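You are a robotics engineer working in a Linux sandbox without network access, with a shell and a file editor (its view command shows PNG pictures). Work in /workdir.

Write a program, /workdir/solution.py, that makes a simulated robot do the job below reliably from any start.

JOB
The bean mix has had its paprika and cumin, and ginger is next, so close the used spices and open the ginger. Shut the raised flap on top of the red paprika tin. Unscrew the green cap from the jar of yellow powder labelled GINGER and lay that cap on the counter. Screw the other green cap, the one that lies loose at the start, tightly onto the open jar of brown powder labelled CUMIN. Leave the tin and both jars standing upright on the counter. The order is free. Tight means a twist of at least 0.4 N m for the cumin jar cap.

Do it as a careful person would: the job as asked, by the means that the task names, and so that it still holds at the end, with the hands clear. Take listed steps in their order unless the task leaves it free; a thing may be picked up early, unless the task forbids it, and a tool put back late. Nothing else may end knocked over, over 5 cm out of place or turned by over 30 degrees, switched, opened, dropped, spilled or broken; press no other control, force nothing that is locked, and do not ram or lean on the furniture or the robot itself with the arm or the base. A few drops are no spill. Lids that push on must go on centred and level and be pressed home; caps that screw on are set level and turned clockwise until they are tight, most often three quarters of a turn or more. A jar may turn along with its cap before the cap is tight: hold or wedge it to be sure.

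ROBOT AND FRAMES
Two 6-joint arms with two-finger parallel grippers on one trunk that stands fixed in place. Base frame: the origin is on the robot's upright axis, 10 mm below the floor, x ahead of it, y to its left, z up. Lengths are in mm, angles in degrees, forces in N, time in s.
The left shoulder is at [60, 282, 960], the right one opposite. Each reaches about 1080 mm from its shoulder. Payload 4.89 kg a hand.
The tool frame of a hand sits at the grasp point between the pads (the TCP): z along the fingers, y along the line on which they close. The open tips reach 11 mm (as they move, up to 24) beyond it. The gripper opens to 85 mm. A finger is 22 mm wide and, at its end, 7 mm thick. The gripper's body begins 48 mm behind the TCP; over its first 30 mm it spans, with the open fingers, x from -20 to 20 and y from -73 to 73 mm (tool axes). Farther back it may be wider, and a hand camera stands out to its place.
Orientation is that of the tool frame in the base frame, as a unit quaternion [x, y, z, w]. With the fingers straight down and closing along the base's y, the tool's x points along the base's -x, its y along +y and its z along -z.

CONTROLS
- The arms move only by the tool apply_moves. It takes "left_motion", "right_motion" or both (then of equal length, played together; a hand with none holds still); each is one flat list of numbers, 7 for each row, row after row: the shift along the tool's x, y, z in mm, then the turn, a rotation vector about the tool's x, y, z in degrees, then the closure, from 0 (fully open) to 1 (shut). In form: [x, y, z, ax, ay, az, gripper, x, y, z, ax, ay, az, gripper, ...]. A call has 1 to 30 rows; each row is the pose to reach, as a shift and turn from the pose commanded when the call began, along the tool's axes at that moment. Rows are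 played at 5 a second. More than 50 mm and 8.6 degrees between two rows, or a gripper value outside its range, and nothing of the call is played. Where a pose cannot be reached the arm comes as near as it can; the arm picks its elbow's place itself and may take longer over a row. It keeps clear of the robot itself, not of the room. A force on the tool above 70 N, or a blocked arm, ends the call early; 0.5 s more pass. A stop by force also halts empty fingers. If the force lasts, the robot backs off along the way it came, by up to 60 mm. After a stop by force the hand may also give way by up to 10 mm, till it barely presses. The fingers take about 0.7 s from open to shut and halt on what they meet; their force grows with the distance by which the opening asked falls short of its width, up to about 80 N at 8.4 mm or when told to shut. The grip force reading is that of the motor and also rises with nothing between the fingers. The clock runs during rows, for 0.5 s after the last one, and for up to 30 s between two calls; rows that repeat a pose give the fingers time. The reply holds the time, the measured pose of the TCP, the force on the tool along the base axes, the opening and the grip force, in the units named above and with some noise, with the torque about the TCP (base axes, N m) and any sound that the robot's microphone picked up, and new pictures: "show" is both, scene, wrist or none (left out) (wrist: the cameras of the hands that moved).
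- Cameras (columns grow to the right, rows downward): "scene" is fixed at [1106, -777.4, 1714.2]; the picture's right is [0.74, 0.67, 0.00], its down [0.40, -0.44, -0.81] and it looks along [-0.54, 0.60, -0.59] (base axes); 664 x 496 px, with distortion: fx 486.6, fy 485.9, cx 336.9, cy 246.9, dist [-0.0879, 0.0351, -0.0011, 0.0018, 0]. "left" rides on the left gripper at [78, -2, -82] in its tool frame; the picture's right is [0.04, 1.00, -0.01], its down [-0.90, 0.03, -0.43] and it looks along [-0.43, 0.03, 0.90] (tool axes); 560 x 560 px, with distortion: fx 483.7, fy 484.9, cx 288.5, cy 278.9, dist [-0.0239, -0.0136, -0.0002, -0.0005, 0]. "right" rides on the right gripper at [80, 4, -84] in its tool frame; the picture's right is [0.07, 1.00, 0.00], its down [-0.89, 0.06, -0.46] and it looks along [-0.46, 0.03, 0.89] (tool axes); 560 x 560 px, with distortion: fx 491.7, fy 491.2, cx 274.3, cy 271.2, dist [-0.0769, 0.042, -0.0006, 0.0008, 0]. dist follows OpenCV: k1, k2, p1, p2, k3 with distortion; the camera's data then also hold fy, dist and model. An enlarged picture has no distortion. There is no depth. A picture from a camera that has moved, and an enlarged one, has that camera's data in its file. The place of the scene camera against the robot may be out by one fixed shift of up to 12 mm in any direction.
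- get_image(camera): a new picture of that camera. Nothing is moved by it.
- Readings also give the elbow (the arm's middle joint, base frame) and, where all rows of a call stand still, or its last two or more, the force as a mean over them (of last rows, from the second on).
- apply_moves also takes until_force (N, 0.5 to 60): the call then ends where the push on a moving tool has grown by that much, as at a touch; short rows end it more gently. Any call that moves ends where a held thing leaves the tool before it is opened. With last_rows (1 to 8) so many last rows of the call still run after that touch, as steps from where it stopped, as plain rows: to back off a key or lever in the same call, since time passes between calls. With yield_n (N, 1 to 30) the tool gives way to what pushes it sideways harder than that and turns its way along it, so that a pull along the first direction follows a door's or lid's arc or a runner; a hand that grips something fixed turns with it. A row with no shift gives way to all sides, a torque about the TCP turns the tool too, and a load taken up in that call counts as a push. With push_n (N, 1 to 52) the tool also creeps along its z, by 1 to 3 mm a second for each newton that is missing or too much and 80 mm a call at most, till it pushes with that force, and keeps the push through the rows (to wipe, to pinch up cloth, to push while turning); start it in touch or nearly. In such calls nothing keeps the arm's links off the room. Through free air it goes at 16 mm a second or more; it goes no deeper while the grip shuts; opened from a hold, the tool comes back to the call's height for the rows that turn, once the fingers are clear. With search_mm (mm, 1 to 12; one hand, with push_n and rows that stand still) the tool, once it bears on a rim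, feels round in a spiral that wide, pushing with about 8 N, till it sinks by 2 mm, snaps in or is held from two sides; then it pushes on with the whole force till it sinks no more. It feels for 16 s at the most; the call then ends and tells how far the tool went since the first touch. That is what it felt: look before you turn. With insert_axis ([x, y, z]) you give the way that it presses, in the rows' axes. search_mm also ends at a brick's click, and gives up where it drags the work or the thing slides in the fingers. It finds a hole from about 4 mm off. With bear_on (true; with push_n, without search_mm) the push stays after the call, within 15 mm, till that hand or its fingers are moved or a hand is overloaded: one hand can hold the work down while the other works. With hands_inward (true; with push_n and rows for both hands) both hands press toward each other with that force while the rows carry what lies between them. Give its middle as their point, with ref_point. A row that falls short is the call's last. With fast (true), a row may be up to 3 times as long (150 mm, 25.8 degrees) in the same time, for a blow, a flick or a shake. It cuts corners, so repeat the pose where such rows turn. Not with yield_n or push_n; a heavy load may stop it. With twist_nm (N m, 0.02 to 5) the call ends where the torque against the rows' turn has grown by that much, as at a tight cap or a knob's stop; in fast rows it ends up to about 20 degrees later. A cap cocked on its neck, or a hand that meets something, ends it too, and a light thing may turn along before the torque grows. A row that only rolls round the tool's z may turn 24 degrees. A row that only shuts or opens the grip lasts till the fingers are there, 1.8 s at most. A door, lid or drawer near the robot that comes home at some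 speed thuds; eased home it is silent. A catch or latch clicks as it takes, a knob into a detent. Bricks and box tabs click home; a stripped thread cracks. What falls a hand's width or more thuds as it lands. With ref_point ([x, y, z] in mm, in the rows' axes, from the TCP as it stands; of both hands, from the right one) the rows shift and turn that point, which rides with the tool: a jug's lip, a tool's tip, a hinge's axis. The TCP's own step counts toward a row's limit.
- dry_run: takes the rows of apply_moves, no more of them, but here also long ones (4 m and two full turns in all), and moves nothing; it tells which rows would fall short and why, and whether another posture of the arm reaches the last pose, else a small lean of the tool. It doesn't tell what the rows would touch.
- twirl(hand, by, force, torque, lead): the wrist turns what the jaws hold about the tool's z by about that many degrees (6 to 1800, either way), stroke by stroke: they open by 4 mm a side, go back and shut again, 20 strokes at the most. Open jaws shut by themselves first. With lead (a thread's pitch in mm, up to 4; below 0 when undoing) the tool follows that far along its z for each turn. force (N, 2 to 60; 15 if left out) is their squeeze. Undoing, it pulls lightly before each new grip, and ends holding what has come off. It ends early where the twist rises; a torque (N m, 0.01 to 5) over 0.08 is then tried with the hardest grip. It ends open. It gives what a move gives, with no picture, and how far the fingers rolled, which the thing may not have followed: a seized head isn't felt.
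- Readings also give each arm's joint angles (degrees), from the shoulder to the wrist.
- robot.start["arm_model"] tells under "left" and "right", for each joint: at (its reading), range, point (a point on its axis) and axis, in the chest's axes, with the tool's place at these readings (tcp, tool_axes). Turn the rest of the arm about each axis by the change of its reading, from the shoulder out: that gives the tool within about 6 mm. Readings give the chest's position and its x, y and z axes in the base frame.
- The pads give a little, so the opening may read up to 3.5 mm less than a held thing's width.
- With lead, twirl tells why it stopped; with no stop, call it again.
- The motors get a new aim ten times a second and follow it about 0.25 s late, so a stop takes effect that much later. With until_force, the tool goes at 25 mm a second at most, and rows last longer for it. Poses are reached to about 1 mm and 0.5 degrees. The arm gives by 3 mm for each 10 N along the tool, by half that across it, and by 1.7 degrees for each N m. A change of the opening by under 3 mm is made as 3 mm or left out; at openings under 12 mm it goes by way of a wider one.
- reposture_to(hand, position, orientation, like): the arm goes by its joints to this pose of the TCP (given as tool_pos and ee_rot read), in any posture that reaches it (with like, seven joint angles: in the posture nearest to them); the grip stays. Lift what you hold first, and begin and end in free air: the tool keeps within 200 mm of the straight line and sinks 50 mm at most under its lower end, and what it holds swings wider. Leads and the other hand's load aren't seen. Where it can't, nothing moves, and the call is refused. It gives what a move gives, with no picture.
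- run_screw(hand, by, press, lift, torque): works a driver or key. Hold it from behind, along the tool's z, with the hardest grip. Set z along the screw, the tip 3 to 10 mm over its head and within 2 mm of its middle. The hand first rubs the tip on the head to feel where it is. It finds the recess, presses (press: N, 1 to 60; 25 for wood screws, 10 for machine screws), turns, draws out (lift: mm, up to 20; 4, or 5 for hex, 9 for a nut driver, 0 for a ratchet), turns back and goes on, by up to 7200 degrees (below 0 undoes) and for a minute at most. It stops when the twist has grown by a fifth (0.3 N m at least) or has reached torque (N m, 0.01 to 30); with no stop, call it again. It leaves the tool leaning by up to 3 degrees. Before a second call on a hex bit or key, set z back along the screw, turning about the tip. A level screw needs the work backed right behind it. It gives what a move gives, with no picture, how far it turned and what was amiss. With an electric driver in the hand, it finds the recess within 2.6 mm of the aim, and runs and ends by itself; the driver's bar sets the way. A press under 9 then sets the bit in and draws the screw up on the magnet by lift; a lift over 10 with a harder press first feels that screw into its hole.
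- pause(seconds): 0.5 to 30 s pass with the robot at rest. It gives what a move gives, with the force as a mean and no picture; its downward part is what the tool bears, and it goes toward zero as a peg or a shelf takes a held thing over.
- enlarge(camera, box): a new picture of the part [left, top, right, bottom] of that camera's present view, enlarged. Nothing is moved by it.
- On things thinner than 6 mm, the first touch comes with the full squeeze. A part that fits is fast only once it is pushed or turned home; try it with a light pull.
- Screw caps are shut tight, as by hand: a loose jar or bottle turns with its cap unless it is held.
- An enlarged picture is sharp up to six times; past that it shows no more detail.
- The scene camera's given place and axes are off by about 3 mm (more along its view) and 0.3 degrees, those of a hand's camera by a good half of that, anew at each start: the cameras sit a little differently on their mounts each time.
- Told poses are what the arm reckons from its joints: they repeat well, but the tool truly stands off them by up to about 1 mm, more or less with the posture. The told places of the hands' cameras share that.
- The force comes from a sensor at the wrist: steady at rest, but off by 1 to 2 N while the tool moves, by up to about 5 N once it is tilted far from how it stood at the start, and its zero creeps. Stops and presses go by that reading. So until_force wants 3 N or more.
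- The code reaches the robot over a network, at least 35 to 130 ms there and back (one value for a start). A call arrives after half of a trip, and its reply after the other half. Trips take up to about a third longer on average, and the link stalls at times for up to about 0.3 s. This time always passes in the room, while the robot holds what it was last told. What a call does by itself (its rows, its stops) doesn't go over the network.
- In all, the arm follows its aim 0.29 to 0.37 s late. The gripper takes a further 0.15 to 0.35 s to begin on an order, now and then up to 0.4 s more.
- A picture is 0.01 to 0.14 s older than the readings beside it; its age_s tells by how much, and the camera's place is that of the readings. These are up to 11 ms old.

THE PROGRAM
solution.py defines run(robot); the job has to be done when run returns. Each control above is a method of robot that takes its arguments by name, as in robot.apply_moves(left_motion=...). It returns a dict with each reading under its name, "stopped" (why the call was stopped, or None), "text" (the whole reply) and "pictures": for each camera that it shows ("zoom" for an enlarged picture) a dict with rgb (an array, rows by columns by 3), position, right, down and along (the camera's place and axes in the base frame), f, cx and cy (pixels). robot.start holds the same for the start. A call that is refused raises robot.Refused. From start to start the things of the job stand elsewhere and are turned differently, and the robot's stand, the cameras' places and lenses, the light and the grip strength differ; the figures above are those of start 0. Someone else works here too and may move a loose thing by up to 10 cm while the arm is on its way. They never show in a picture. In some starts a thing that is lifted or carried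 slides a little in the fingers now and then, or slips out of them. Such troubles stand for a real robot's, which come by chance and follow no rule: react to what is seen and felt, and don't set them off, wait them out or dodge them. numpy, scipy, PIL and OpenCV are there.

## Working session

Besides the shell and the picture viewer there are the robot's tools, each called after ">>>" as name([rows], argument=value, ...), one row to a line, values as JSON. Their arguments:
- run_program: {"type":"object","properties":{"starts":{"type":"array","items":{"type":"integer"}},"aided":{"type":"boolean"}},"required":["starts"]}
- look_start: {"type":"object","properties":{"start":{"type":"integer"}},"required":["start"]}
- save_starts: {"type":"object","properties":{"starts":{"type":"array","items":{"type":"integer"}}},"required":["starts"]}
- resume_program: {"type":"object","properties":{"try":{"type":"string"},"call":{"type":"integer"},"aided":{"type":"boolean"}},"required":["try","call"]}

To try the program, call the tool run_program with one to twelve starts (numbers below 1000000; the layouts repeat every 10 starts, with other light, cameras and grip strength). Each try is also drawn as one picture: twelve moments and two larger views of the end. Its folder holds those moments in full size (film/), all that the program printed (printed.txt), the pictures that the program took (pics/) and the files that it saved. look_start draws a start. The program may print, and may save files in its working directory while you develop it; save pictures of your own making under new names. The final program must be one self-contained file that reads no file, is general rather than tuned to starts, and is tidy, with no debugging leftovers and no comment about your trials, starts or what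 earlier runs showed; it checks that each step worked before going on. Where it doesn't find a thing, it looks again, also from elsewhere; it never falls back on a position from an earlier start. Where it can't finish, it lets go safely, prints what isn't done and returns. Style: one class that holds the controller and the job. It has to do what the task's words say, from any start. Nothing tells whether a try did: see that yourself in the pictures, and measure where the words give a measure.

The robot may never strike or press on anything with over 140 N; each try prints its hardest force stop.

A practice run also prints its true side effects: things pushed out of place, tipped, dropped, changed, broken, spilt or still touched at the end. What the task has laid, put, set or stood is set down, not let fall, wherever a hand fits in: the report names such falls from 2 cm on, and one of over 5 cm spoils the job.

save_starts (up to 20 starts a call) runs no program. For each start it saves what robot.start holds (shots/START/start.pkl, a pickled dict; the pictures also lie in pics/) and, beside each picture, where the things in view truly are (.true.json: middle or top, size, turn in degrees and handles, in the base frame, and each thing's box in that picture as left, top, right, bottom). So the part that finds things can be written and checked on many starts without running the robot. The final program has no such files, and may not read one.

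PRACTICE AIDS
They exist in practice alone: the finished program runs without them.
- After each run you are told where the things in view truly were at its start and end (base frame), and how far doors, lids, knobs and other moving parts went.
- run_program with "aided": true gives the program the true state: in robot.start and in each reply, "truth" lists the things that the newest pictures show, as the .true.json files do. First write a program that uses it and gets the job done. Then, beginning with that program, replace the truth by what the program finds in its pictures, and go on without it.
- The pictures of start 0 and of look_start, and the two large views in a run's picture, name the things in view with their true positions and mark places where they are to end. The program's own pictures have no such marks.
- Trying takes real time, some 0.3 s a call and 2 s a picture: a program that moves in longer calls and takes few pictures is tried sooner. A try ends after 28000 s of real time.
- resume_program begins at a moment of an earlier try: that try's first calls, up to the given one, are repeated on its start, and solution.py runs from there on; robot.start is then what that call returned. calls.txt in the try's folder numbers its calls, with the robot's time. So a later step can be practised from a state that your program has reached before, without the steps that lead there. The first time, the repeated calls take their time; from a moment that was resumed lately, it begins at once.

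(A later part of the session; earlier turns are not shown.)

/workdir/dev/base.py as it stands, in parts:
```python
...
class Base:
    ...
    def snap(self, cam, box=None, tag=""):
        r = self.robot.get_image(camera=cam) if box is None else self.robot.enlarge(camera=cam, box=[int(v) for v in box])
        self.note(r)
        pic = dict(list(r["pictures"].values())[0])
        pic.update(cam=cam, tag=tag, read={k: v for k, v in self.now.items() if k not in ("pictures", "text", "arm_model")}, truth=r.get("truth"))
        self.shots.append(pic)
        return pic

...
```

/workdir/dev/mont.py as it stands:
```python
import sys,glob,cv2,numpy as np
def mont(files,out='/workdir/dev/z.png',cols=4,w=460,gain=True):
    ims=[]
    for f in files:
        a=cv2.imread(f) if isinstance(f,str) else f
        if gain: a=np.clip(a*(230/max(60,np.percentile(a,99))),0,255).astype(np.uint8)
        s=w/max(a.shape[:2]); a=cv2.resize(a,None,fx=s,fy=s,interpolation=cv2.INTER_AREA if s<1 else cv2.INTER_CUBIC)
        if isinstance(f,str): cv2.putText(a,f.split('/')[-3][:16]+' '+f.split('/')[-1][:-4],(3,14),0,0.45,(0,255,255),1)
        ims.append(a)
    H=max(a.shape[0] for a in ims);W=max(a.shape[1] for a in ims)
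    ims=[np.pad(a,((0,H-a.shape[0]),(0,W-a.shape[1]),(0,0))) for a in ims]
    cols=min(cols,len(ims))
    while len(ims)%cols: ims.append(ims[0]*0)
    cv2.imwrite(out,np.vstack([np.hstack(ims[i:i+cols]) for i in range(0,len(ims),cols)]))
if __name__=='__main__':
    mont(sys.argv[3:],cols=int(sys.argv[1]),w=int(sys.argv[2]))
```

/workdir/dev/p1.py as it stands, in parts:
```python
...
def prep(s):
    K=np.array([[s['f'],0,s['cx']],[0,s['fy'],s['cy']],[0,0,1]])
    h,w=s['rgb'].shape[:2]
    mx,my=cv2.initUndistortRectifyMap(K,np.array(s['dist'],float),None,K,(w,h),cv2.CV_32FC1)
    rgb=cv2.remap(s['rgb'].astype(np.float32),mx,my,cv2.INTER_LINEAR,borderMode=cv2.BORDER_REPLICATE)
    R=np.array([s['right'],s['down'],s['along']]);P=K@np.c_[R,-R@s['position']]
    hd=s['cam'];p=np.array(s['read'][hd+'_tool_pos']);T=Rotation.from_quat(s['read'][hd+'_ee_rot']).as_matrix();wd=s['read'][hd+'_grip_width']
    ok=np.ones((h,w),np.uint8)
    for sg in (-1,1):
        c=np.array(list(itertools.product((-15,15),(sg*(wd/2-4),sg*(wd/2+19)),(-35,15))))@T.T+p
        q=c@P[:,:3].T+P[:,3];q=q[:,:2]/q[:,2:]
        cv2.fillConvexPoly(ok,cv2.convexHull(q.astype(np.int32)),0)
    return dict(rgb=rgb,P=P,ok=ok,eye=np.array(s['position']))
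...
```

View /workdir/dev/z.png

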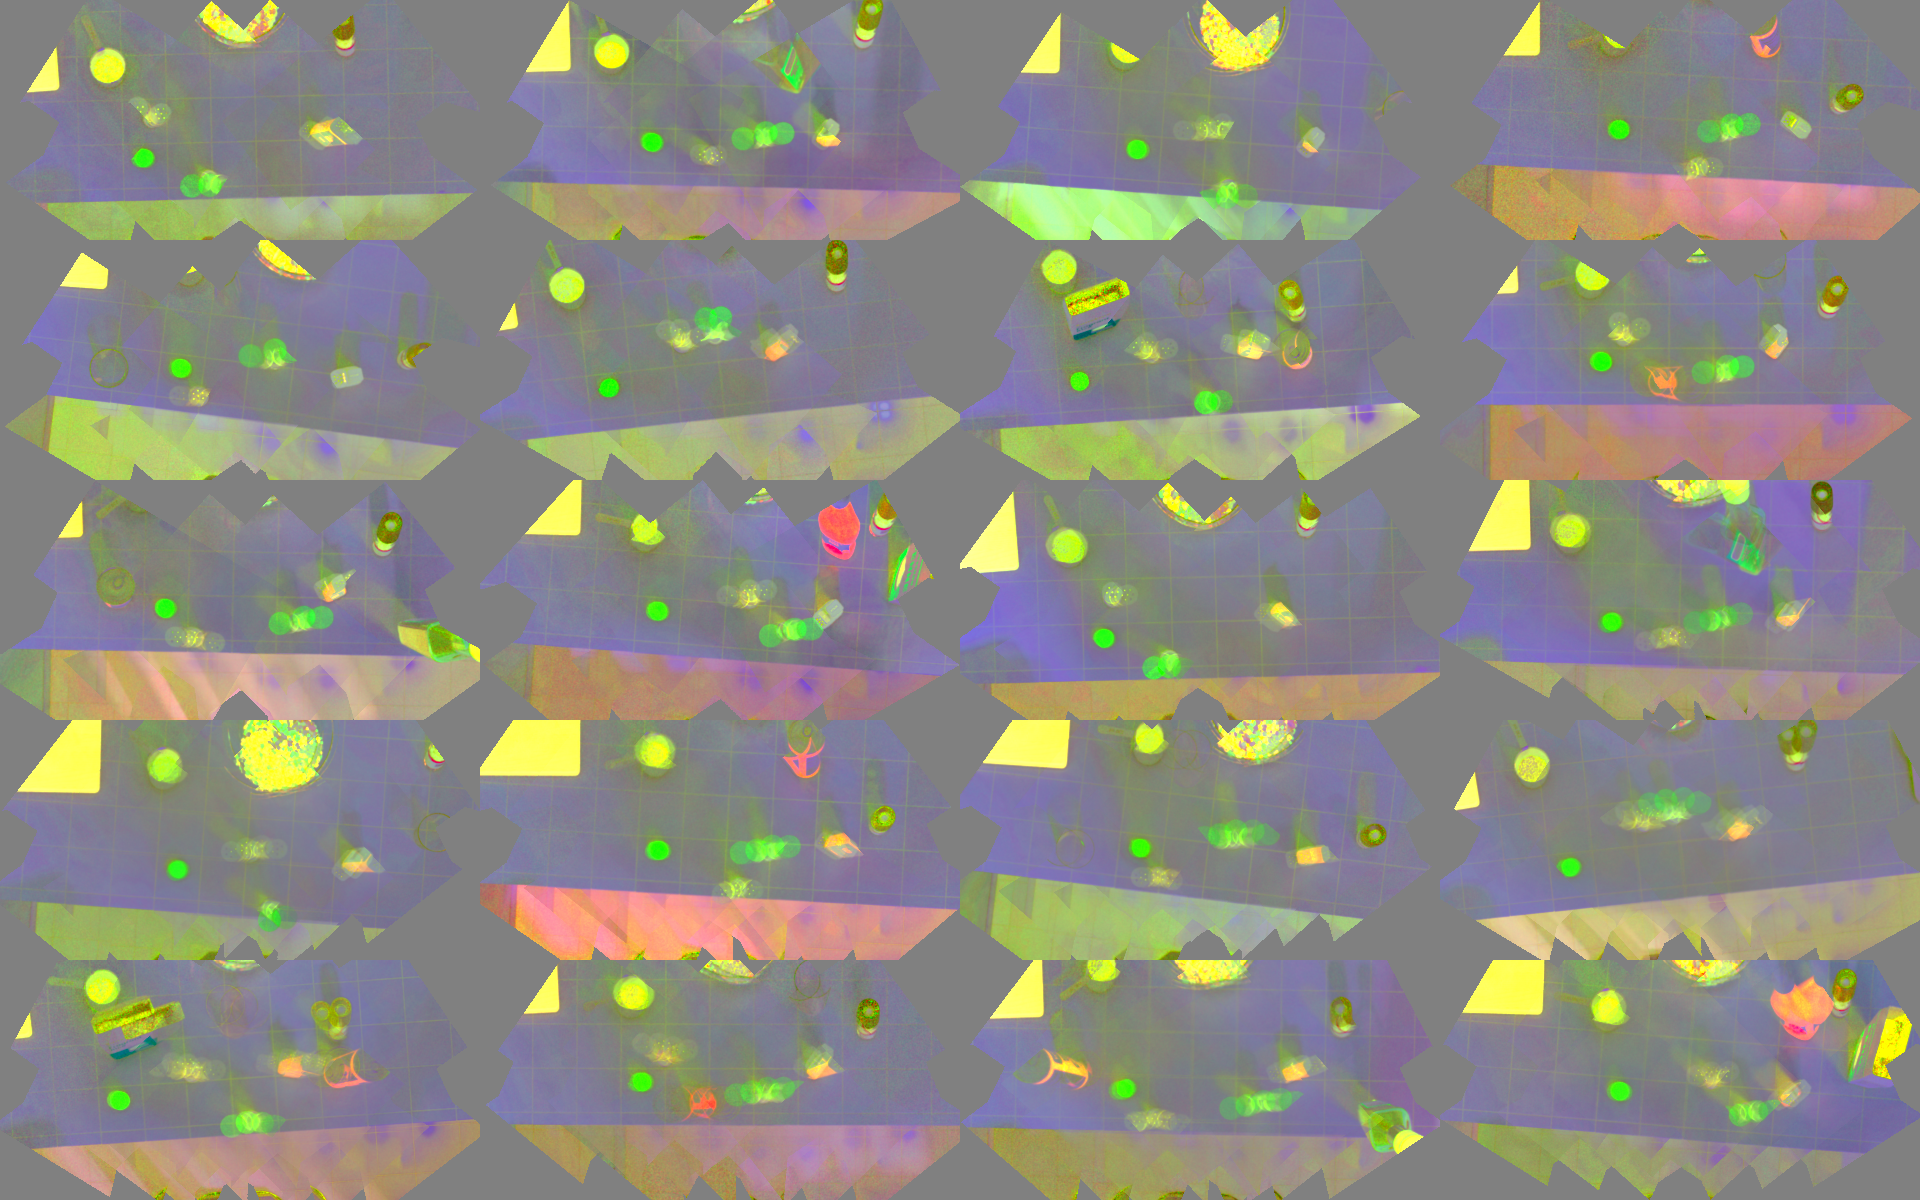

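```bash
cd /workdir; mkdir -p src; cat > src/a_head.py <<'EOF'
"""Shut the paprika tin, close the cumin jar and open the ginger jar.

The hand cameras map the counter from many sides. One hand then holds a jar from the side while
the other turns its cap from above; a thing that stands out of reach for that is moved first.
Lengths are in mm, angles in degrees, places in the base frame.
"""
import itertools

import cv2
import numpy as np
from scipy import ndimage
from scipy.optimize import least_squares
from scipy.spatial.transform import Rotation

HANDS = ("left", "right")
OTHER = {"left": "right", "right": "left"}
SIDE = {"left": 1.0, "right": -1.0}
UP = np.array([0.0, 0.0, 1.0])

# The mapped part of the counter: cell centres ahead, to the left and above its top.
CELL = 4.0
MAP_X = np.arange(600.0, 1240.0, CELL)
MAP_Y = np.arange(-640.0, 640.0, CELL)
MAP_H = np.arange(4.0, 330.0, 8.0)
MAP_XY = np.stack(np.meshgrid(MAP_X, MAP_Y, indexing="ij"), axis=-1)

# Nominal radius and height of the things; the true ones are measured.
SIZE = {"ginger": (23.0, 104.0), "cumin": (23.0, 101.0), "cap": (23.0, 15.5), "tin": (36.0, 118.0)}
SIFTER_RADIUS = 20.0
TIN_BODY = np.array([29.5, 18.5, 85.0])


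# ---------------------------------------------------------------------------------- geometry

def unit(v):
    return v / np.maximum(np.linalg.norm(v, axis=-1, keepdims=True), 1e-9)


def heading(azimuth):
    a = np.radians(azimuth)
    return np.stack([np.cos(a), np.sin(a), np.zeros_like(a)], axis=-1)


def azimuth_of(v):
    return np.degrees(np.arctan2(v[..., 1], v[..., 0]))


def wrap(angle):
    return (angle + 180.0) % 360.0 - 180.0


def tool_axes(azimuth, pitch, roll=0.0):
    """Tool frames with the fingers toward azimuth, pitched down; at roll 0 the camera is on top."""
    azimuth, pitch, roll = np.broadcast_arrays(azimuth, pitch, roll)
    p, r = np.radians(pitch)[..., None], np.radians(roll)[..., None]
    z = heading(azimuth) * np.cos(p) - UP * np.sin(p)
    top = heading(azimuth) * np.sin(p) + UP * np.cos(p)
    x = top * np.cos(r) + np.cross(z, top) * np.sin(r)
    return np.stack([x, np.cross(z, x), z], axis=-1)


def ramp(value, zero, one):
    return np.clip((value - zero) / (one - zero), 0.0, 1.0)


# ---------------------------------------------------------------------------------- pictures

def blur(image, sigma):
    return cv2.GaussianBlur(image, (0, 0), sigma)


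def disc(radius):
    return cv2.getStructuringElement(cv2.MORPH_ELLIPSE, (2 * int(radius) + 1,) * 2)


def project(view, points):
    q = (points - view["eye"]) @ (view["K"] @ view["axes"]).T
    return q[..., :2] / np.maximum(q[..., 2:], 1e-3)


def sample(image, pixels):
    """Values of a picture at pixel places of any shape; zero outside it."""
    flat = np.clip(pixels.reshape(-1, 2), -9, 9999).astype(np.float32)
    grid = np.pad(flat, ((0, -len(flat) % 512), (0, 0))).reshape(-1, 512, 2)
    values = cv2.remap(image, grid, None, cv2.INTER_LINEAR).reshape((-1,) + image.shape[2:])
    return values[:len(flat)].reshape(pixels.shape[:-1] + image.shape[2:])


def from_above(view, image, z):
    """A picture drawn onto the map, as if all it shows lay at height z."""
    cells = np.array([[0, CELL, MAP_X[0]], [CELL, 0, MAP_Y[0]], [0, 0, z]])
    cells[:, 2] -= view["eye"]
    return cv2.warpPerspective(image, view["K"] @ view["axes"] @ cells, (len(MAP_Y), len(MAP_X)),
                               flags=cv2.INTER_LINEAR | cv2.WARP_INVERSE_MAP)


def ground_points(view, z):
    """Where each pixel's ray meets the level z."""
    rows, cols = np.indices(view["seen"].shape)
    rays = np.stack([cols, rows, np.ones_like(rows)], -1) @ np.linalg.inv(view["K"] @ view["axes"]).T
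    return view["eye"] + rays * ((z - view["eye"][2]) / np.minimum(rays[..., 2:], -1e-3))


def colour_classes(tone):
    """How much each pixel looks like each material, from its tone against the counter's."""
    light, redness, warmth = np.moveaxis(tone, -1, 0)
    chroma = np.hypot(redness, warmth)
    hue = np.degrees(np.arctan2(warmth, redness))
    return {
        "green": ramp(hue, 92, 104) * ramp(hue, 150, 135) * ramp(chroma, 0.08, 0.17) * ramp(light, -0.25, -0.55),
        "yellow": ramp(hue, 56, 64) * ramp(hue, 92, 84) * ramp(chroma, 0.14, 0.26) * ramp(light, -1.2, -0.8),
        "brown": ramp(hue, 38, 46) * ramp(hue, 72, 64) * ramp(chroma, 0.14, 0.26) * ramp(light, -0.1, -0.4),
        "red": ramp(hue, 5, 15) * ramp(hue, 46, 38) * ramp(chroma, 0.2, 0.35),
        "cream": (ramp(hue, 25, 42) * ramp(hue, 92, 78) * ramp(chroma, 0.04, 0.075) * ramp(chroma, 0.3, 0.22)
                  * ramp(light, -0.75, -0.45)),
    }


EOF
cat > src/c_see.py <<'EOF'
    # ------------------------------------------------------------------------------ seeing

    def look(self, hand):
        """A new picture of a hand camera, undistorted, with the hand's own fingers masked."""
        picture = self.robot.get_image(camera=hand)["pictures"][hand]
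        K = np.array([[picture["f"], 0, picture["cx"]], [0, picture.get("fy", picture["f"]), picture["cy"]], [0, 0, 1]])
        shape = picture["rgb"].shape[:2]
        maps = cv2.initUndistortRectifyMap(K, np.array(picture.get("dist", np.zeros(5)), float), None, K,
                                           shape[::-1], cv2.CV_32FC1)
        view = {"hand": hand, "K": K, "seen": np.pad(np.ones(np.subtract(shape, 6), np.float32), 3),
                "rgb": cv2.remap(picture["rgb"].astype(np.float32), *maps, cv2.INTER_LINEAR,
                                 borderMode=cv2.BORDER_REPLICATE),
                "told": (np.array(picture["position"], float),
                         np.array([picture["right"], picture["down"], picture["along"]], float))}
        self.aim(view)
        place, axes = self.pose(hand)
        half = self.width(hand) / 2
        for side in (-1, 1):
            corners = itertools.product((-14, 14), (side * (half - 3), side * (half + 18)),
                                        (-40, tip_length(2 * half) + 3))
            outline = project(view, place + np.array(list(corners)) @ axes.T)
            cv2.fillConvexPoly(view["seen"], cv2.convexHull(outline.astype(np.int32)), 0)
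        self.balance(view)
        return view

    def aim(self, view):
        """Give a view its camera pose, corrected for how the camera sits on its mount."""
        (eye, axes), error = view["told"], self.mount[view["hand"]]
        view["eye"] = eye + error[:3] @ axes
        view["axes"] = Rotation.from_rotvec(error[3:], degrees=True).as_matrix() @ axes

    def balance(self, view):
        """Give a view its tones (lightness, redness, warmth) against the bare counter, and its colours."""
        rgb = blur(view["rgb"], 1.0) + 1.0
        inland = self.inland(ground_points(view, self.counter))
        tiles = rgb[(inland > 10) & (inland < 330) & (view["seen"] > 0)]
        if len(tiles) < 5000:
            tiles = rgb[view["seen"] > 0]
        tiles = tiles[::7]
        tints = tiles / tiles.mean(1, keepdims=True)
        cast = self.cast.setdefault(view["hand"], np.median(tints, 0))
        level = tiles.mean(1)
        unlike = np.linalg.norm(tints - cast, axis=1) + (level < 0.35 * np.percentile(level, 90))
        plain = unlike <= max(0.06, np.percentile(unlike, 10))
        white = np.median(tints[plain], 0) * np.median(level[plain])
        red, green, blue = np.moveaxis(np.log(rgb / white + 0.05).astype(np.float32), -1, 0)
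        view["tone"] = np.dstack([(red + green + blue) / 3, blur(red - green, 1.0), blur(green - blue, 1.0)])
        view.update({name: share * view["seen"] for name, share in colour_classes(view["tone"]).items()})

    def inland(self, points):
        """How far points lie behind the counter's front edge."""
        ahead, slope = self.edge
        return (points[..., 0] - ahead - slope * points[..., 1]) / np.hypot(1, slope)

    def mark_clutter(self, view):
        """Mark the pixels that show something other than bare tiles, grout or shadow."""
        light, redness, warmth = np.moveaxis(view["tone"], -1, 0)
        tinted = np.hypot(blur(redness, 1.5), blur(warmth, 1.5)) > 0.085 + 0.09 * np.clip(-light, 0, 1)
        relief = np.abs(blur(light, 0.7) - blur(light, 3.0))
        inland = self.inland(ground_points(view, self.counter))
        bare = (inland > 10) & (inland < 400) & (cv2.erode(view["seen"] * ~tinted, disc(12)) > 0)
        grout = np.percentile(relief[bare], 96) if bare.sum() > 5000 else 0.03
        marks = (tinted | (relief > np.clip(2.2 * grout, 0.04, 0.11)) | (light < -1.2)) & (inland > 4)
        marks = marks & (cv2.erode(view["seen"], disc(4)) > 0)
        marks = cv2.morphologyEx(marks.astype(np.uint8), cv2.MORPH_CLOSE, disc(6))
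        holes, _ = ndimage.label(marks == 0)
        small = np.bincount(holes.ravel()) < 9000
        view["clutter"] = ((marks > 0) | small[holes]).astype(np.float32)
        view["tells"] = cv2.erode(view["seen"], disc(4)) * (inland > 4)

    def find_edge(self, views):
        """The counter's front edge: the line where its colour ends, seen from above."""
        views = [v for v in views if v["axes"][2, 2] < -0.97]
        seen = sum(from_above(v, v["seen"], self.counter) for v in views)
        tint = sum(from_above(v, np.hypot(v["tone"][..., 1], v["tone"][..., 2]).clip(0, 0.15) * v["seen"],
                              self.counter) for v in views) / np.maximum(seen, 1e-3)
        step = (np.roll(tint, 2, 0) - np.roll(tint, -2, 0)) * (cv2.erode(seen, disc(3)) > 0.9)
        step[:3] = 0
        ahead, slope = np.meshgrid(np.arange(615.0, 860.0), np.arange(-0.35, 0.35, 0.004))
        columns = np.arange(0, len(MAP_Y), 3)
        rows = (ahead[..., None] + slope[..., None] * MAP_Y[columns] - MAP_X[0]) / CELL
        score = sample(blur(step, 1.0), np.stack(np.broadcast_arrays(columns, rows), -1)).sum(-1)
        self.edge = (ahead.flat[score.argmax()], slope.flat[score.argmax()])

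    def calibrate(self, views):
        """Find the counter's height and the cameras' mounts that make the grout lines of all views agree."""
        def lines(view, sigma):
            bare = cv2.erode(view["tells"] * (1 - view["clutter"]), disc(7))
            ridge = blur(view["tone"][..., 0], 2.2 * sigma) - blur(view["tone"][..., 0], sigma)
            return np.tanh(ridge / (1e-3 + 3 * np.abs(ridge[bare > 0]).mean())) * blur(bare, 2.0), bare

        def read(images, xy, z):
            points = np.column_stack([xy, np.full(len(xy), z)])
            return np.array([sample(image, project(v, points)) for v, image in zip(views, images)])

        def adopt(values):
            self.counter = values[12]
            self.mount = {hand: values[6 * k:6 * k + 6] * MOUNT_PLAY for k, hand in enumerate(HANDS)}
            for view in views:
                self.aim(view)

        def mismatch(values, ridges, xy, weights):
            adopt(values)
            seen = read(ridges, xy, self.counter)
            return ((seen - (seen * weights).sum(0) / weights.sum(0)))[weights]

        cells = MAP_XY[(self.inland(MAP_XY) > 12) & (MAP_XY[..., 0] < 1120)]
        values = np.zeros(13)
        for sigma in (3.5, 1.8):
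            ridges, bare = zip(*(lines(view, sigma) for view in views))
            if not values.any():
                levels = self.counter + np.arange(-45.0, 46.0, 3.0)
                agreement = [(r.sum(0) ** 2 - (r ** 2).sum(0)).sum() for r in (read(ridges, cells, z) for z in levels)]
                values[12] = levels[np.argmax(agreement)]
            weights = read(bare, cells, values[12]) > 0.99
            useful = (weights.sum(0) >= 3) & (np.abs(read(ridges, cells, values[12]).sum(0)) > 0.15 * weights.sum(0))
            data = (ridges, cells[useful], weights[:, useful])
            prior = np.diag([4.0] * 12 + [0.0])
            for _ in range(6):
                error = mismatch(values, *data)
                slopes = np.column_stack([mismatch(values + d, *data) - mismatch(values - d, *data)
                                          for d in 0.25 * np.eye(13)]) / 0.5
                trusted = slopes / (1 + (error / 0.4) ** 2)[:, None]
                values = values - np.linalg.solve(trusted.T @ slopes + prior, trusted.T @ error + prior @ values)
            adopt(values)

    def carve(self, views):
        """Heights of all that stands on the counter: the space through which no view saw bare background."""
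        layers = [np.dstack([v["tells"], v["tells"] * cv2.dilate(v["clutter"], disc(2))]) for v in views]
        heights = np.zeros(MAP_XY.shape[:2], np.float32)
        below = self.inland(MAP_XY) > 0
        for h in MAP_H:
            count, votes = np.moveaxis(sum(from_above(v, layer, self.counter + h) for v, layer in zip(views, layers)), -1, 0)
            filled = (votes >= 0.74 * count - 0.01) & (self.inland(MAP_XY) > 0)
            below = filled & (below | ((count > 3.5) & (h < 130)))
            below = cv2.morphologyEx(below.astype(np.uint8), cv2.MORPH_OPEN, np.ones((2, 2) if h > 20 else (3, 3), np.uint8), anchor=(-1,-1)) > 0 if False else below
            heights[below] = h + 4
        return heights

EOF
cat > dev/t1.py <<'EOF'
import sys,glob,pickle,time; sys.path.insert(0,'dev')
from mont import mont
src=open('src/a_head.py').read()+'''
MOUNT_PLAY=np.array([1.7,1.7,2.5,0.17,0.17,0.17])
def tip_length(w): return np.interp(w,[0,20,46,62,85],[23.8,24,21.6,18.4,11])
class J:
    def __init__(s):
        s.robot=s;s.mount={h:np.zeros(6) for h in HANDS};s.counter=900.;s.edge=(780.,0.);s.cast={}
    def get_image(s,camera): return {'pictures':{camera:s.s}}
    def pose(s,h): return np.array(s.s['read'][h+'_tool_pos']),Rotation.from_quat(s.s['read'][h+'_ee_rot']).as_matrix()
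    def width(s,h): return s.s['read'][h+'_grip_width']
'''+open('src/c_see.py').read()
exec(compile(src,'src','exec'))
np.set_printoptions(precision=2,suppress=True,linewidth=200)
def load(d):
    j=J();V=[]
    for s in pickle.load(open(d+'/shots.pkl','rb')):
        j.s=s;V.append(j.look(s['cam']))
    j.find_edge(V)
    for v in V:j.mark_clutter(v)
    j.calibrate(V);j.find_edge(V)
    for v in V:j.mark_clutter(v)
    return j,V,pickle.load(open(f'truth/{d[-1]}.pkl','rb'))
if __name__=='__main__':
  out=[];m=[]
  for d in sorted(glob.glob('runs/006_start*')):
    t=time.time();j,V,T=load(d)
    H=j.carve(V)
    print(d[-2:],round(j.counter-T['cumin jar']['foot_top_z'][0],1),np.array(j.edge),j.mount['left'],j.mount['right'],round(time.time()-t,1))
    im=cv2.applyColorMap(np.clip(H*0.9+20,0,255).astype(np.uint8),cv2.COLORMAP_JET);im[H==0]=0;im[j.inland(MAP_XY)<0]=60
    for k,x in T.items():
        if 'size' in x: cv2.circle(im,(int((x['centre'][1]-MAP_Y[0])/CELL),int((x['centre'][0]-MAP_X[0])/CELL)),1,(255,255,255),-1)
    out.append(im[::-1,::-1])
    if d[-1] in '46':
        for v in V[5:9]:
            a=np.clip(v['rgb'][...,::-1]*1.3,0,255).astype(np.uint8).copy();cv2.drawContours(a,cv2.findContours((v['clutter']*v['tells']).astype(np.uint8),cv2.RETR_LIST,1)[0],-1,(0,0,255),1);m.append(a)
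  mont(out,cols=3,w=640,gain=False);mont(m,out='dev/z2.png',cols=4,w=440,gain=False)
EOF
python3 dev/t1.py
```

```text
20 -0.4 [701.    -0.03] [ 1.62  0.3   1.34  0.09 -0.1   0.05] [-0.87  0.22  0.36 -0.03 -0.07 -0.12] 4.9
21 -1.4 [731.     0.03] [ 3.52  0.32  0.42 -0.05  0.11 -0.14] [ 3.21 -0.33  1.93  0.06 -0.08 -0.03] 4.7
22 -1.2 [706.     0.07] [ 1.23  0.66  1.89  0.04 -0.04 -0.09] [ 0.7  -1.45  2.78 -0.01 -0.11 -0.24] 4.5
23 1.3 [757.     0.05] [ 1.45 -0.33  0.    0.11 -0.16  0.  ] [ 1.01  1.47  0.32  0.08  0.03 -0.08] 4.3
24 -0.0 [752.     0.12] [ 0.71  0.93 -1.65 -0.02  0.03 -0.18] [ 0.82  0.52  0.97  0.02 -0.02 -0.08] 4.2
25 1.3 [752.    -0.11] [-0.3   1.38  1.92  0.22 -0.16 -0.09] [ 0.21 -0.33  0.91 -0.03 -0.23  0.09] 4.4
26 -2.2 [760.    -0.07] [ 0.63 -0.06 -1.01  0.07  0.02  0.21] [-1.69  0.91  3.2  -0.09  0.03 -0.02] 4.1
27 1.3 [787.  -0.] [-1.11 -0.51 -1.46  0.1  -0.13  0.13] [ 0.22 -0.73  0.94  0.   -0.11 -0.04] 4.1
28 1.1 [766.     0.02] [-0.43  1.16 -2.6   0.06 -0.09  0.03] [ 1.73 -2.33  3.59  0.03 -0.21  0.02] 4.2
29 2.3 [750.     0.08] [-0.68  0.29  0.36  0.2  -0.01  0.25] [ 0.99 -1.36 -0.28  0.1  -0.01  0.13] 3.9
```

View /workdir/dev/z.png

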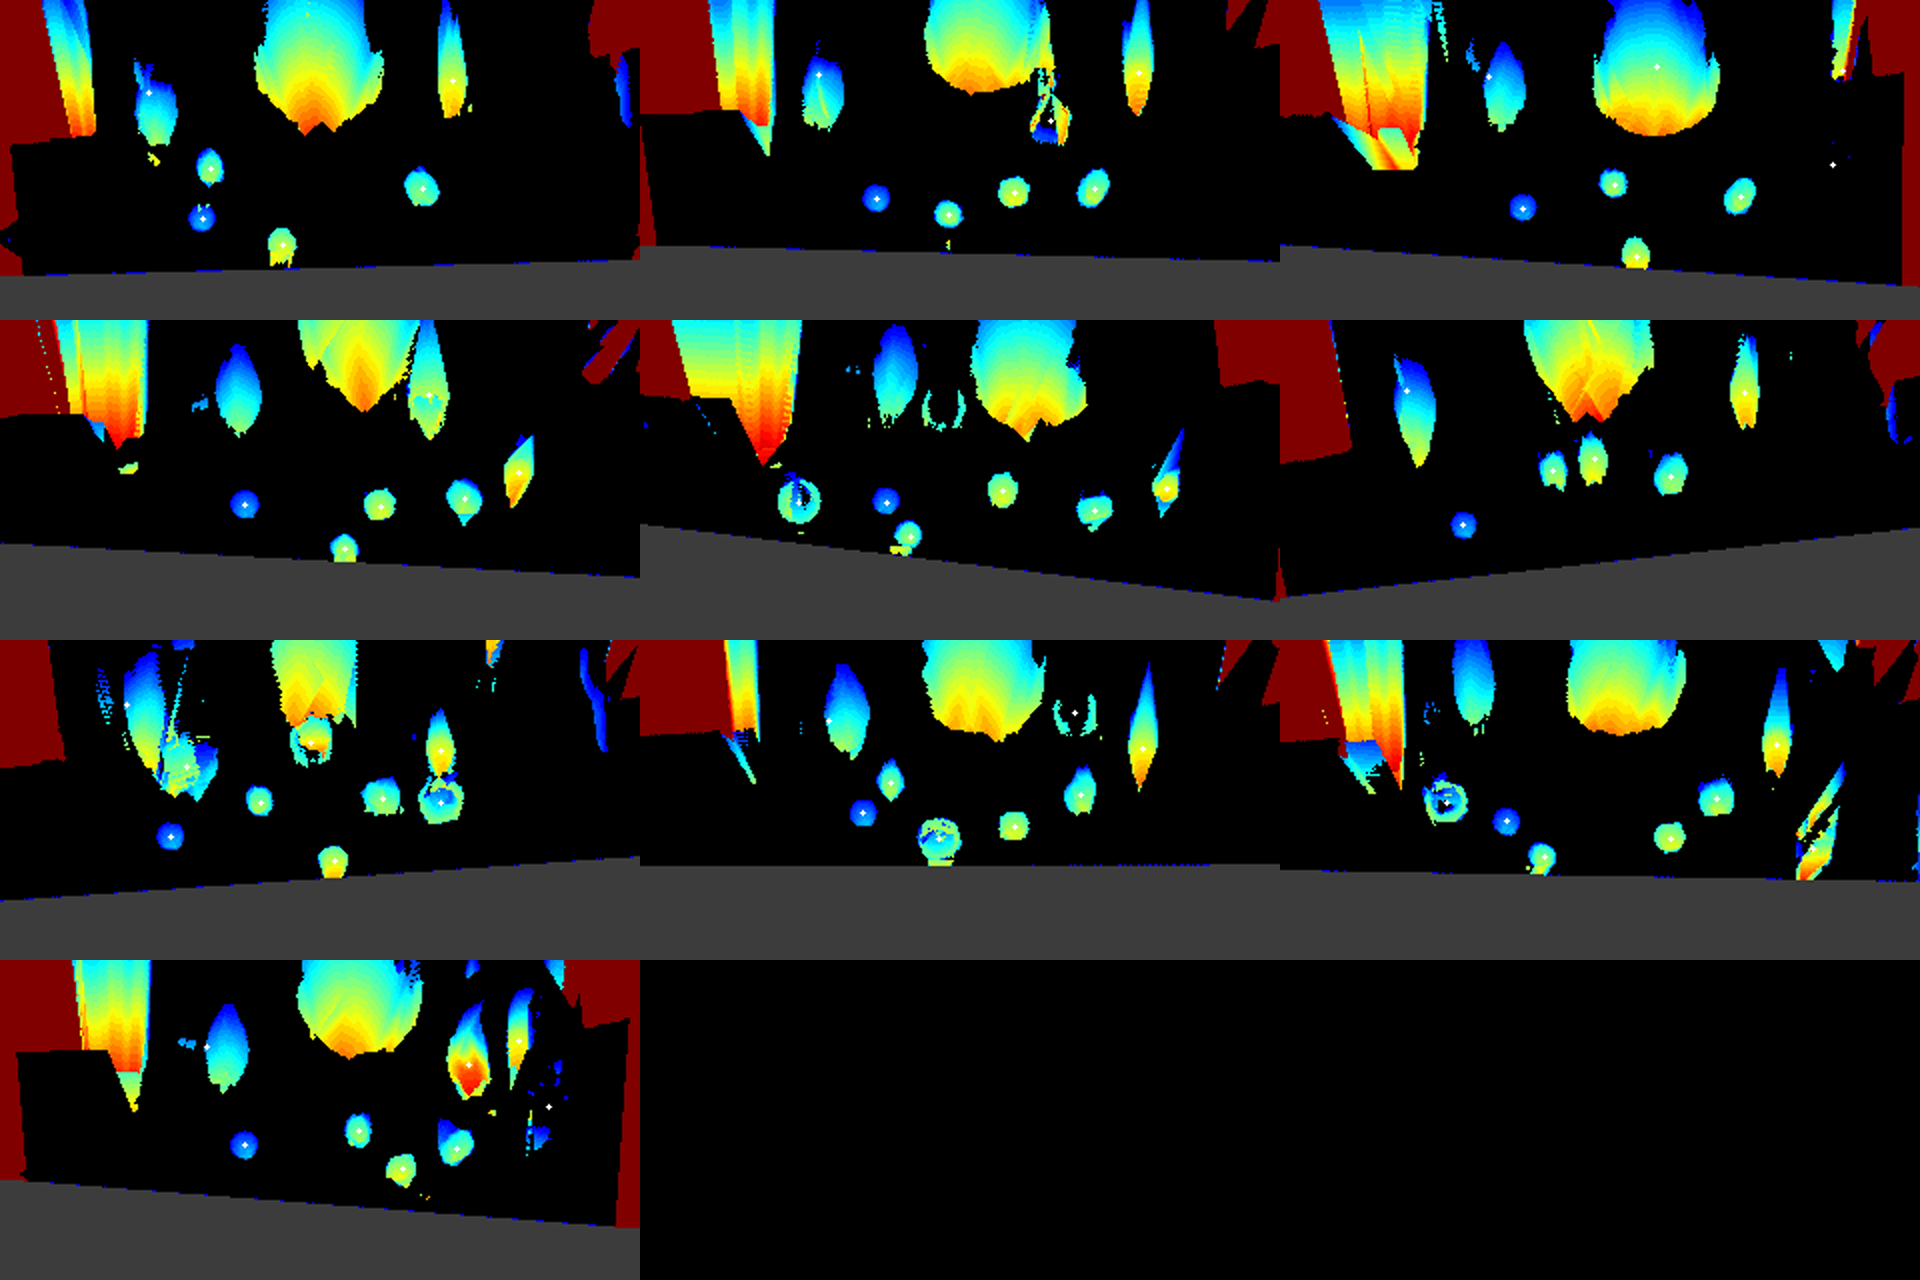

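View /workdir/dev/z2.png

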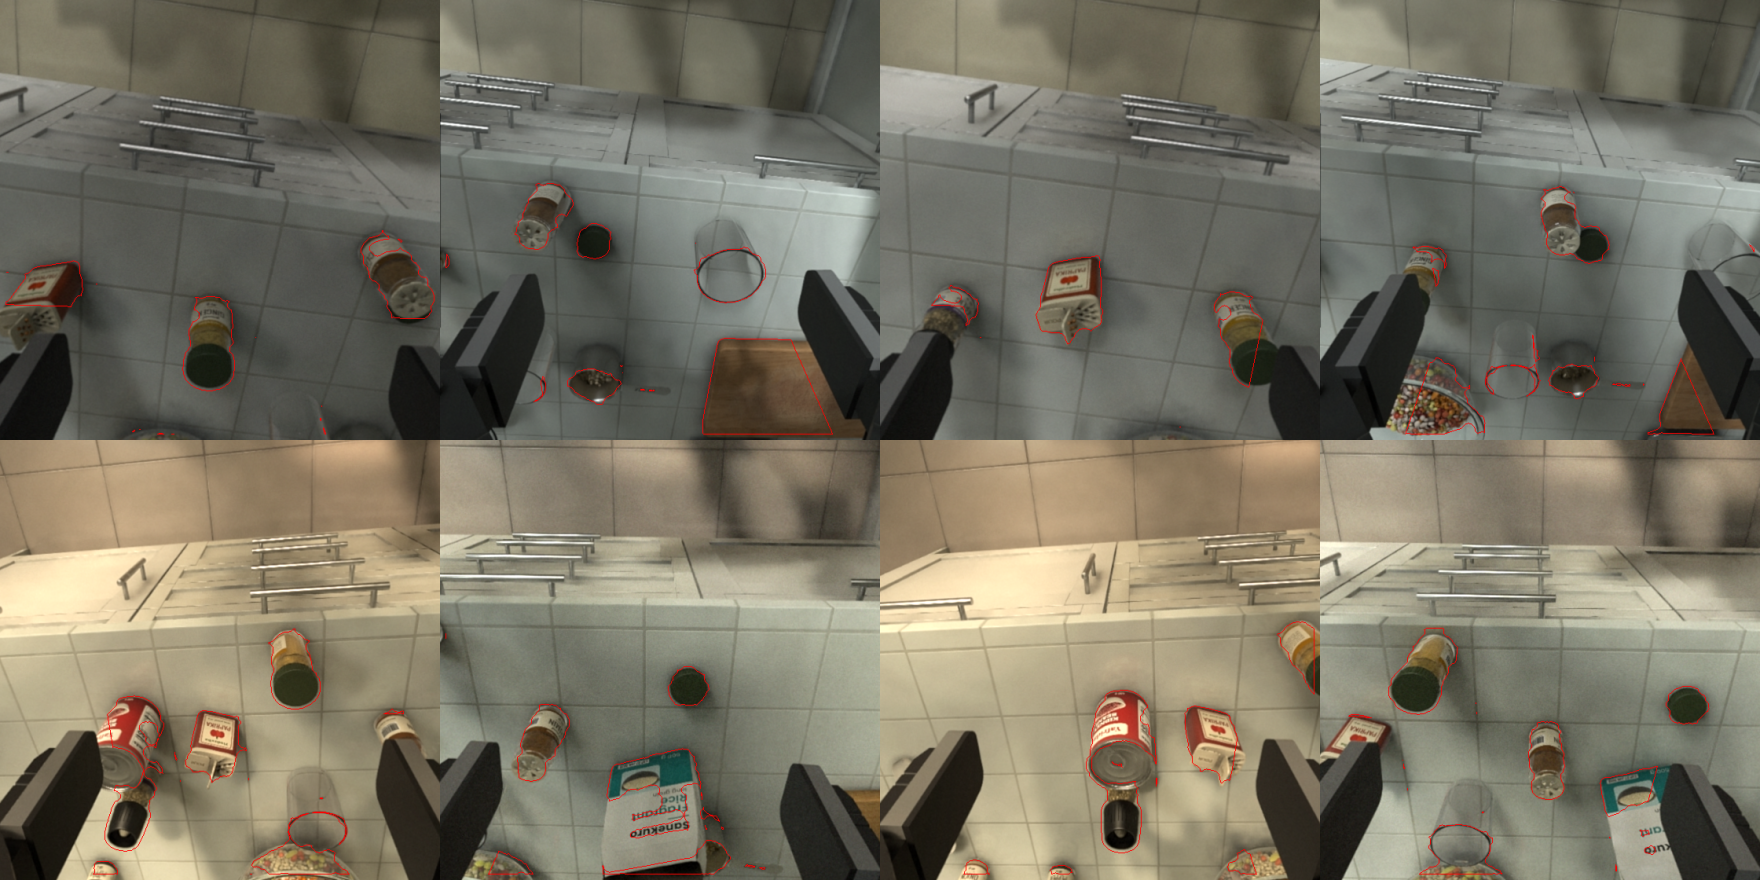

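```bash
cd /workdir; python3 - <<'EOF'
s=open('src/c_see.py').read()
a=s.index('    def mark_clutter');b=s.index('    def find_edge')
s=s[:a]+'''    def mark_outlines(self, view):
        """Mark the pixels that surely show a thing, and the faint lines that may be a thing or grout."""
        light, redness, warmth = np.moveaxis(view["tone"], -1, 0)
        inland = self.inland(ground_points(view, self.counter))
        view["tells"] = cv2.erode(view["seen"], disc(4)) * (inland > 8)
        tinted = np.hypot(blur(redness, 1.5), blur(warmth, 1.5)) > 0.08 + 0.06 * np.clip(-light, 0, 1)
        relief = np.abs(blur(light, 0.8) - blur(light, 2.6))
        bare = (inland < 400) & (cv2.erode(view["tells"] * ~tinted, disc(12)) > 0)
        grain, grout = np.percentile(relief[bare], (40, 95)) if bare.sum() > 5000 else (0.005, 0.03)
        view["faint"] = view["tells"] * (relief > max(6 * grain, 0.014))
        view["sure"] = view["tells"] * (tinted | (relief > np.clip(2.3 * grout, 0.03, 0.1)) | (light < -1.1))

    def mark_clutter(self, views):
        """Fill the outlines of things; lines that lie at the same spot of the counter in most views are grout."""
        lined, bare = (sum(from_above(v, cv2.dilate(v[key], disc(2)) * (1 - v["sure"]), self.counter) for v in views)
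                       for key in ("faint", "tells"))
        grout = cv2.dilate((lined > np.maximum(0.45 * bare, 1.5)).astype(np.float32), disc(1))
        for view in views:
            cells = (ground_points(view, self.counter)[..., 1::-1] - [MAP_Y[0], MAP_X[0]]) / CELL
            marks = np.maximum(view["sure"], view["faint"] * (sample(grout, cells) < 0.3))
            parts, _ = ndimage.label(cv2.dilate(marks, disc(4)))
            view["clutter"] = np.zeros_like(marks)
            for k, box in enumerate(ndimage.find_objects(parts), 1):
                part = (parts[box] == k) & (marks[box] > 0)
                if view["sure"][box][part].sum() > 25:
                    pixels = (np.argwhere(part) + [box[0].start, box[1].start])[:, ::-1]
                    cv2.fillConvexPoly(view["clutter"], cv2.convexHull(pixels.astype(np.int32)), 1)

'''+s[b:]
s=s.replace('bare = cv2.erode(view["tells"] * (1 - view["clutter"]), disc(7))','bare = cv2.erode(view["tells"] * (1 - view["sure"]), disc(8))')
a=s.index('    def carve')
s=s[:a]+'''    def carve(self, views):
        """Heights of all that stands on the counter: the space through which few views saw bare background."""
        layers = [np.dstack([v["tells"], v["tells"] * v["clutter"], v["tells"] * (v["axes"][2, 2] < -0.97)])
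                  for v in views]
        heights = np.zeros(MAP_XY.shape[:2], np.float32)
        standing = on_counter = self.inland(MAP_XY) > 12
        for h in MAP_H:
            tally = sum(from_above(v, layer, self.counter + h) for v, layer in zip(views, layers))
            count, votes, overhead = np.moveaxis(tally, -1, 0)
            standing = standing & (votes >= 0.7 * count - 0.01)
            glass = on_counter & (h < 125) & (votes >= 0.7 * count) & (count > 3.5) & (overhead > 0.5)
            heights[standing | glass] = h + 4
        return heights

'''
open('src/c_see.py','w').write(s)
t=open('dev/t1.py').read()
t=t.replace('''    for v in V:j.mark_clutter(v)
    j.calibrate(V);j.find_edge(V)
    for v in V:j.mark_clutter(v)''','''    for v in V:j.mark_outlines(v)
    j.calibrate(V);j.find_edge(V)
    j.mark_clutter(V)''').replace("if d[-1] in '46':","if d[-1] in '289':").replace("V[5:9]","[V[1],V[7],V[9],V[11]]")
open('dev/t1.py','w').write(t)
EOF
python3 dev/t1.py | cut -c1-30
```

```text
20 -0.5 [701.    -0.03] [ 1.61
21 -1.1 [731.     0.03] [ 3.51
22 -1.3 [706.     0.07] [ 1.2 
23 1.9 [756.     0.05] [ 1.49 
24 -0.2 [752.     0.12] [ 0.68
25 1.5 [752.    -0.11] [-0.25 
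26 -1.3 [759.    -0.07] [ 0.84
27 1.2 [787.  -0.] [-1.16 -0.5
28 1.3 [766.     0.02] [-0.32 
29 2.2 [750.     0.08] [-0.7  
```

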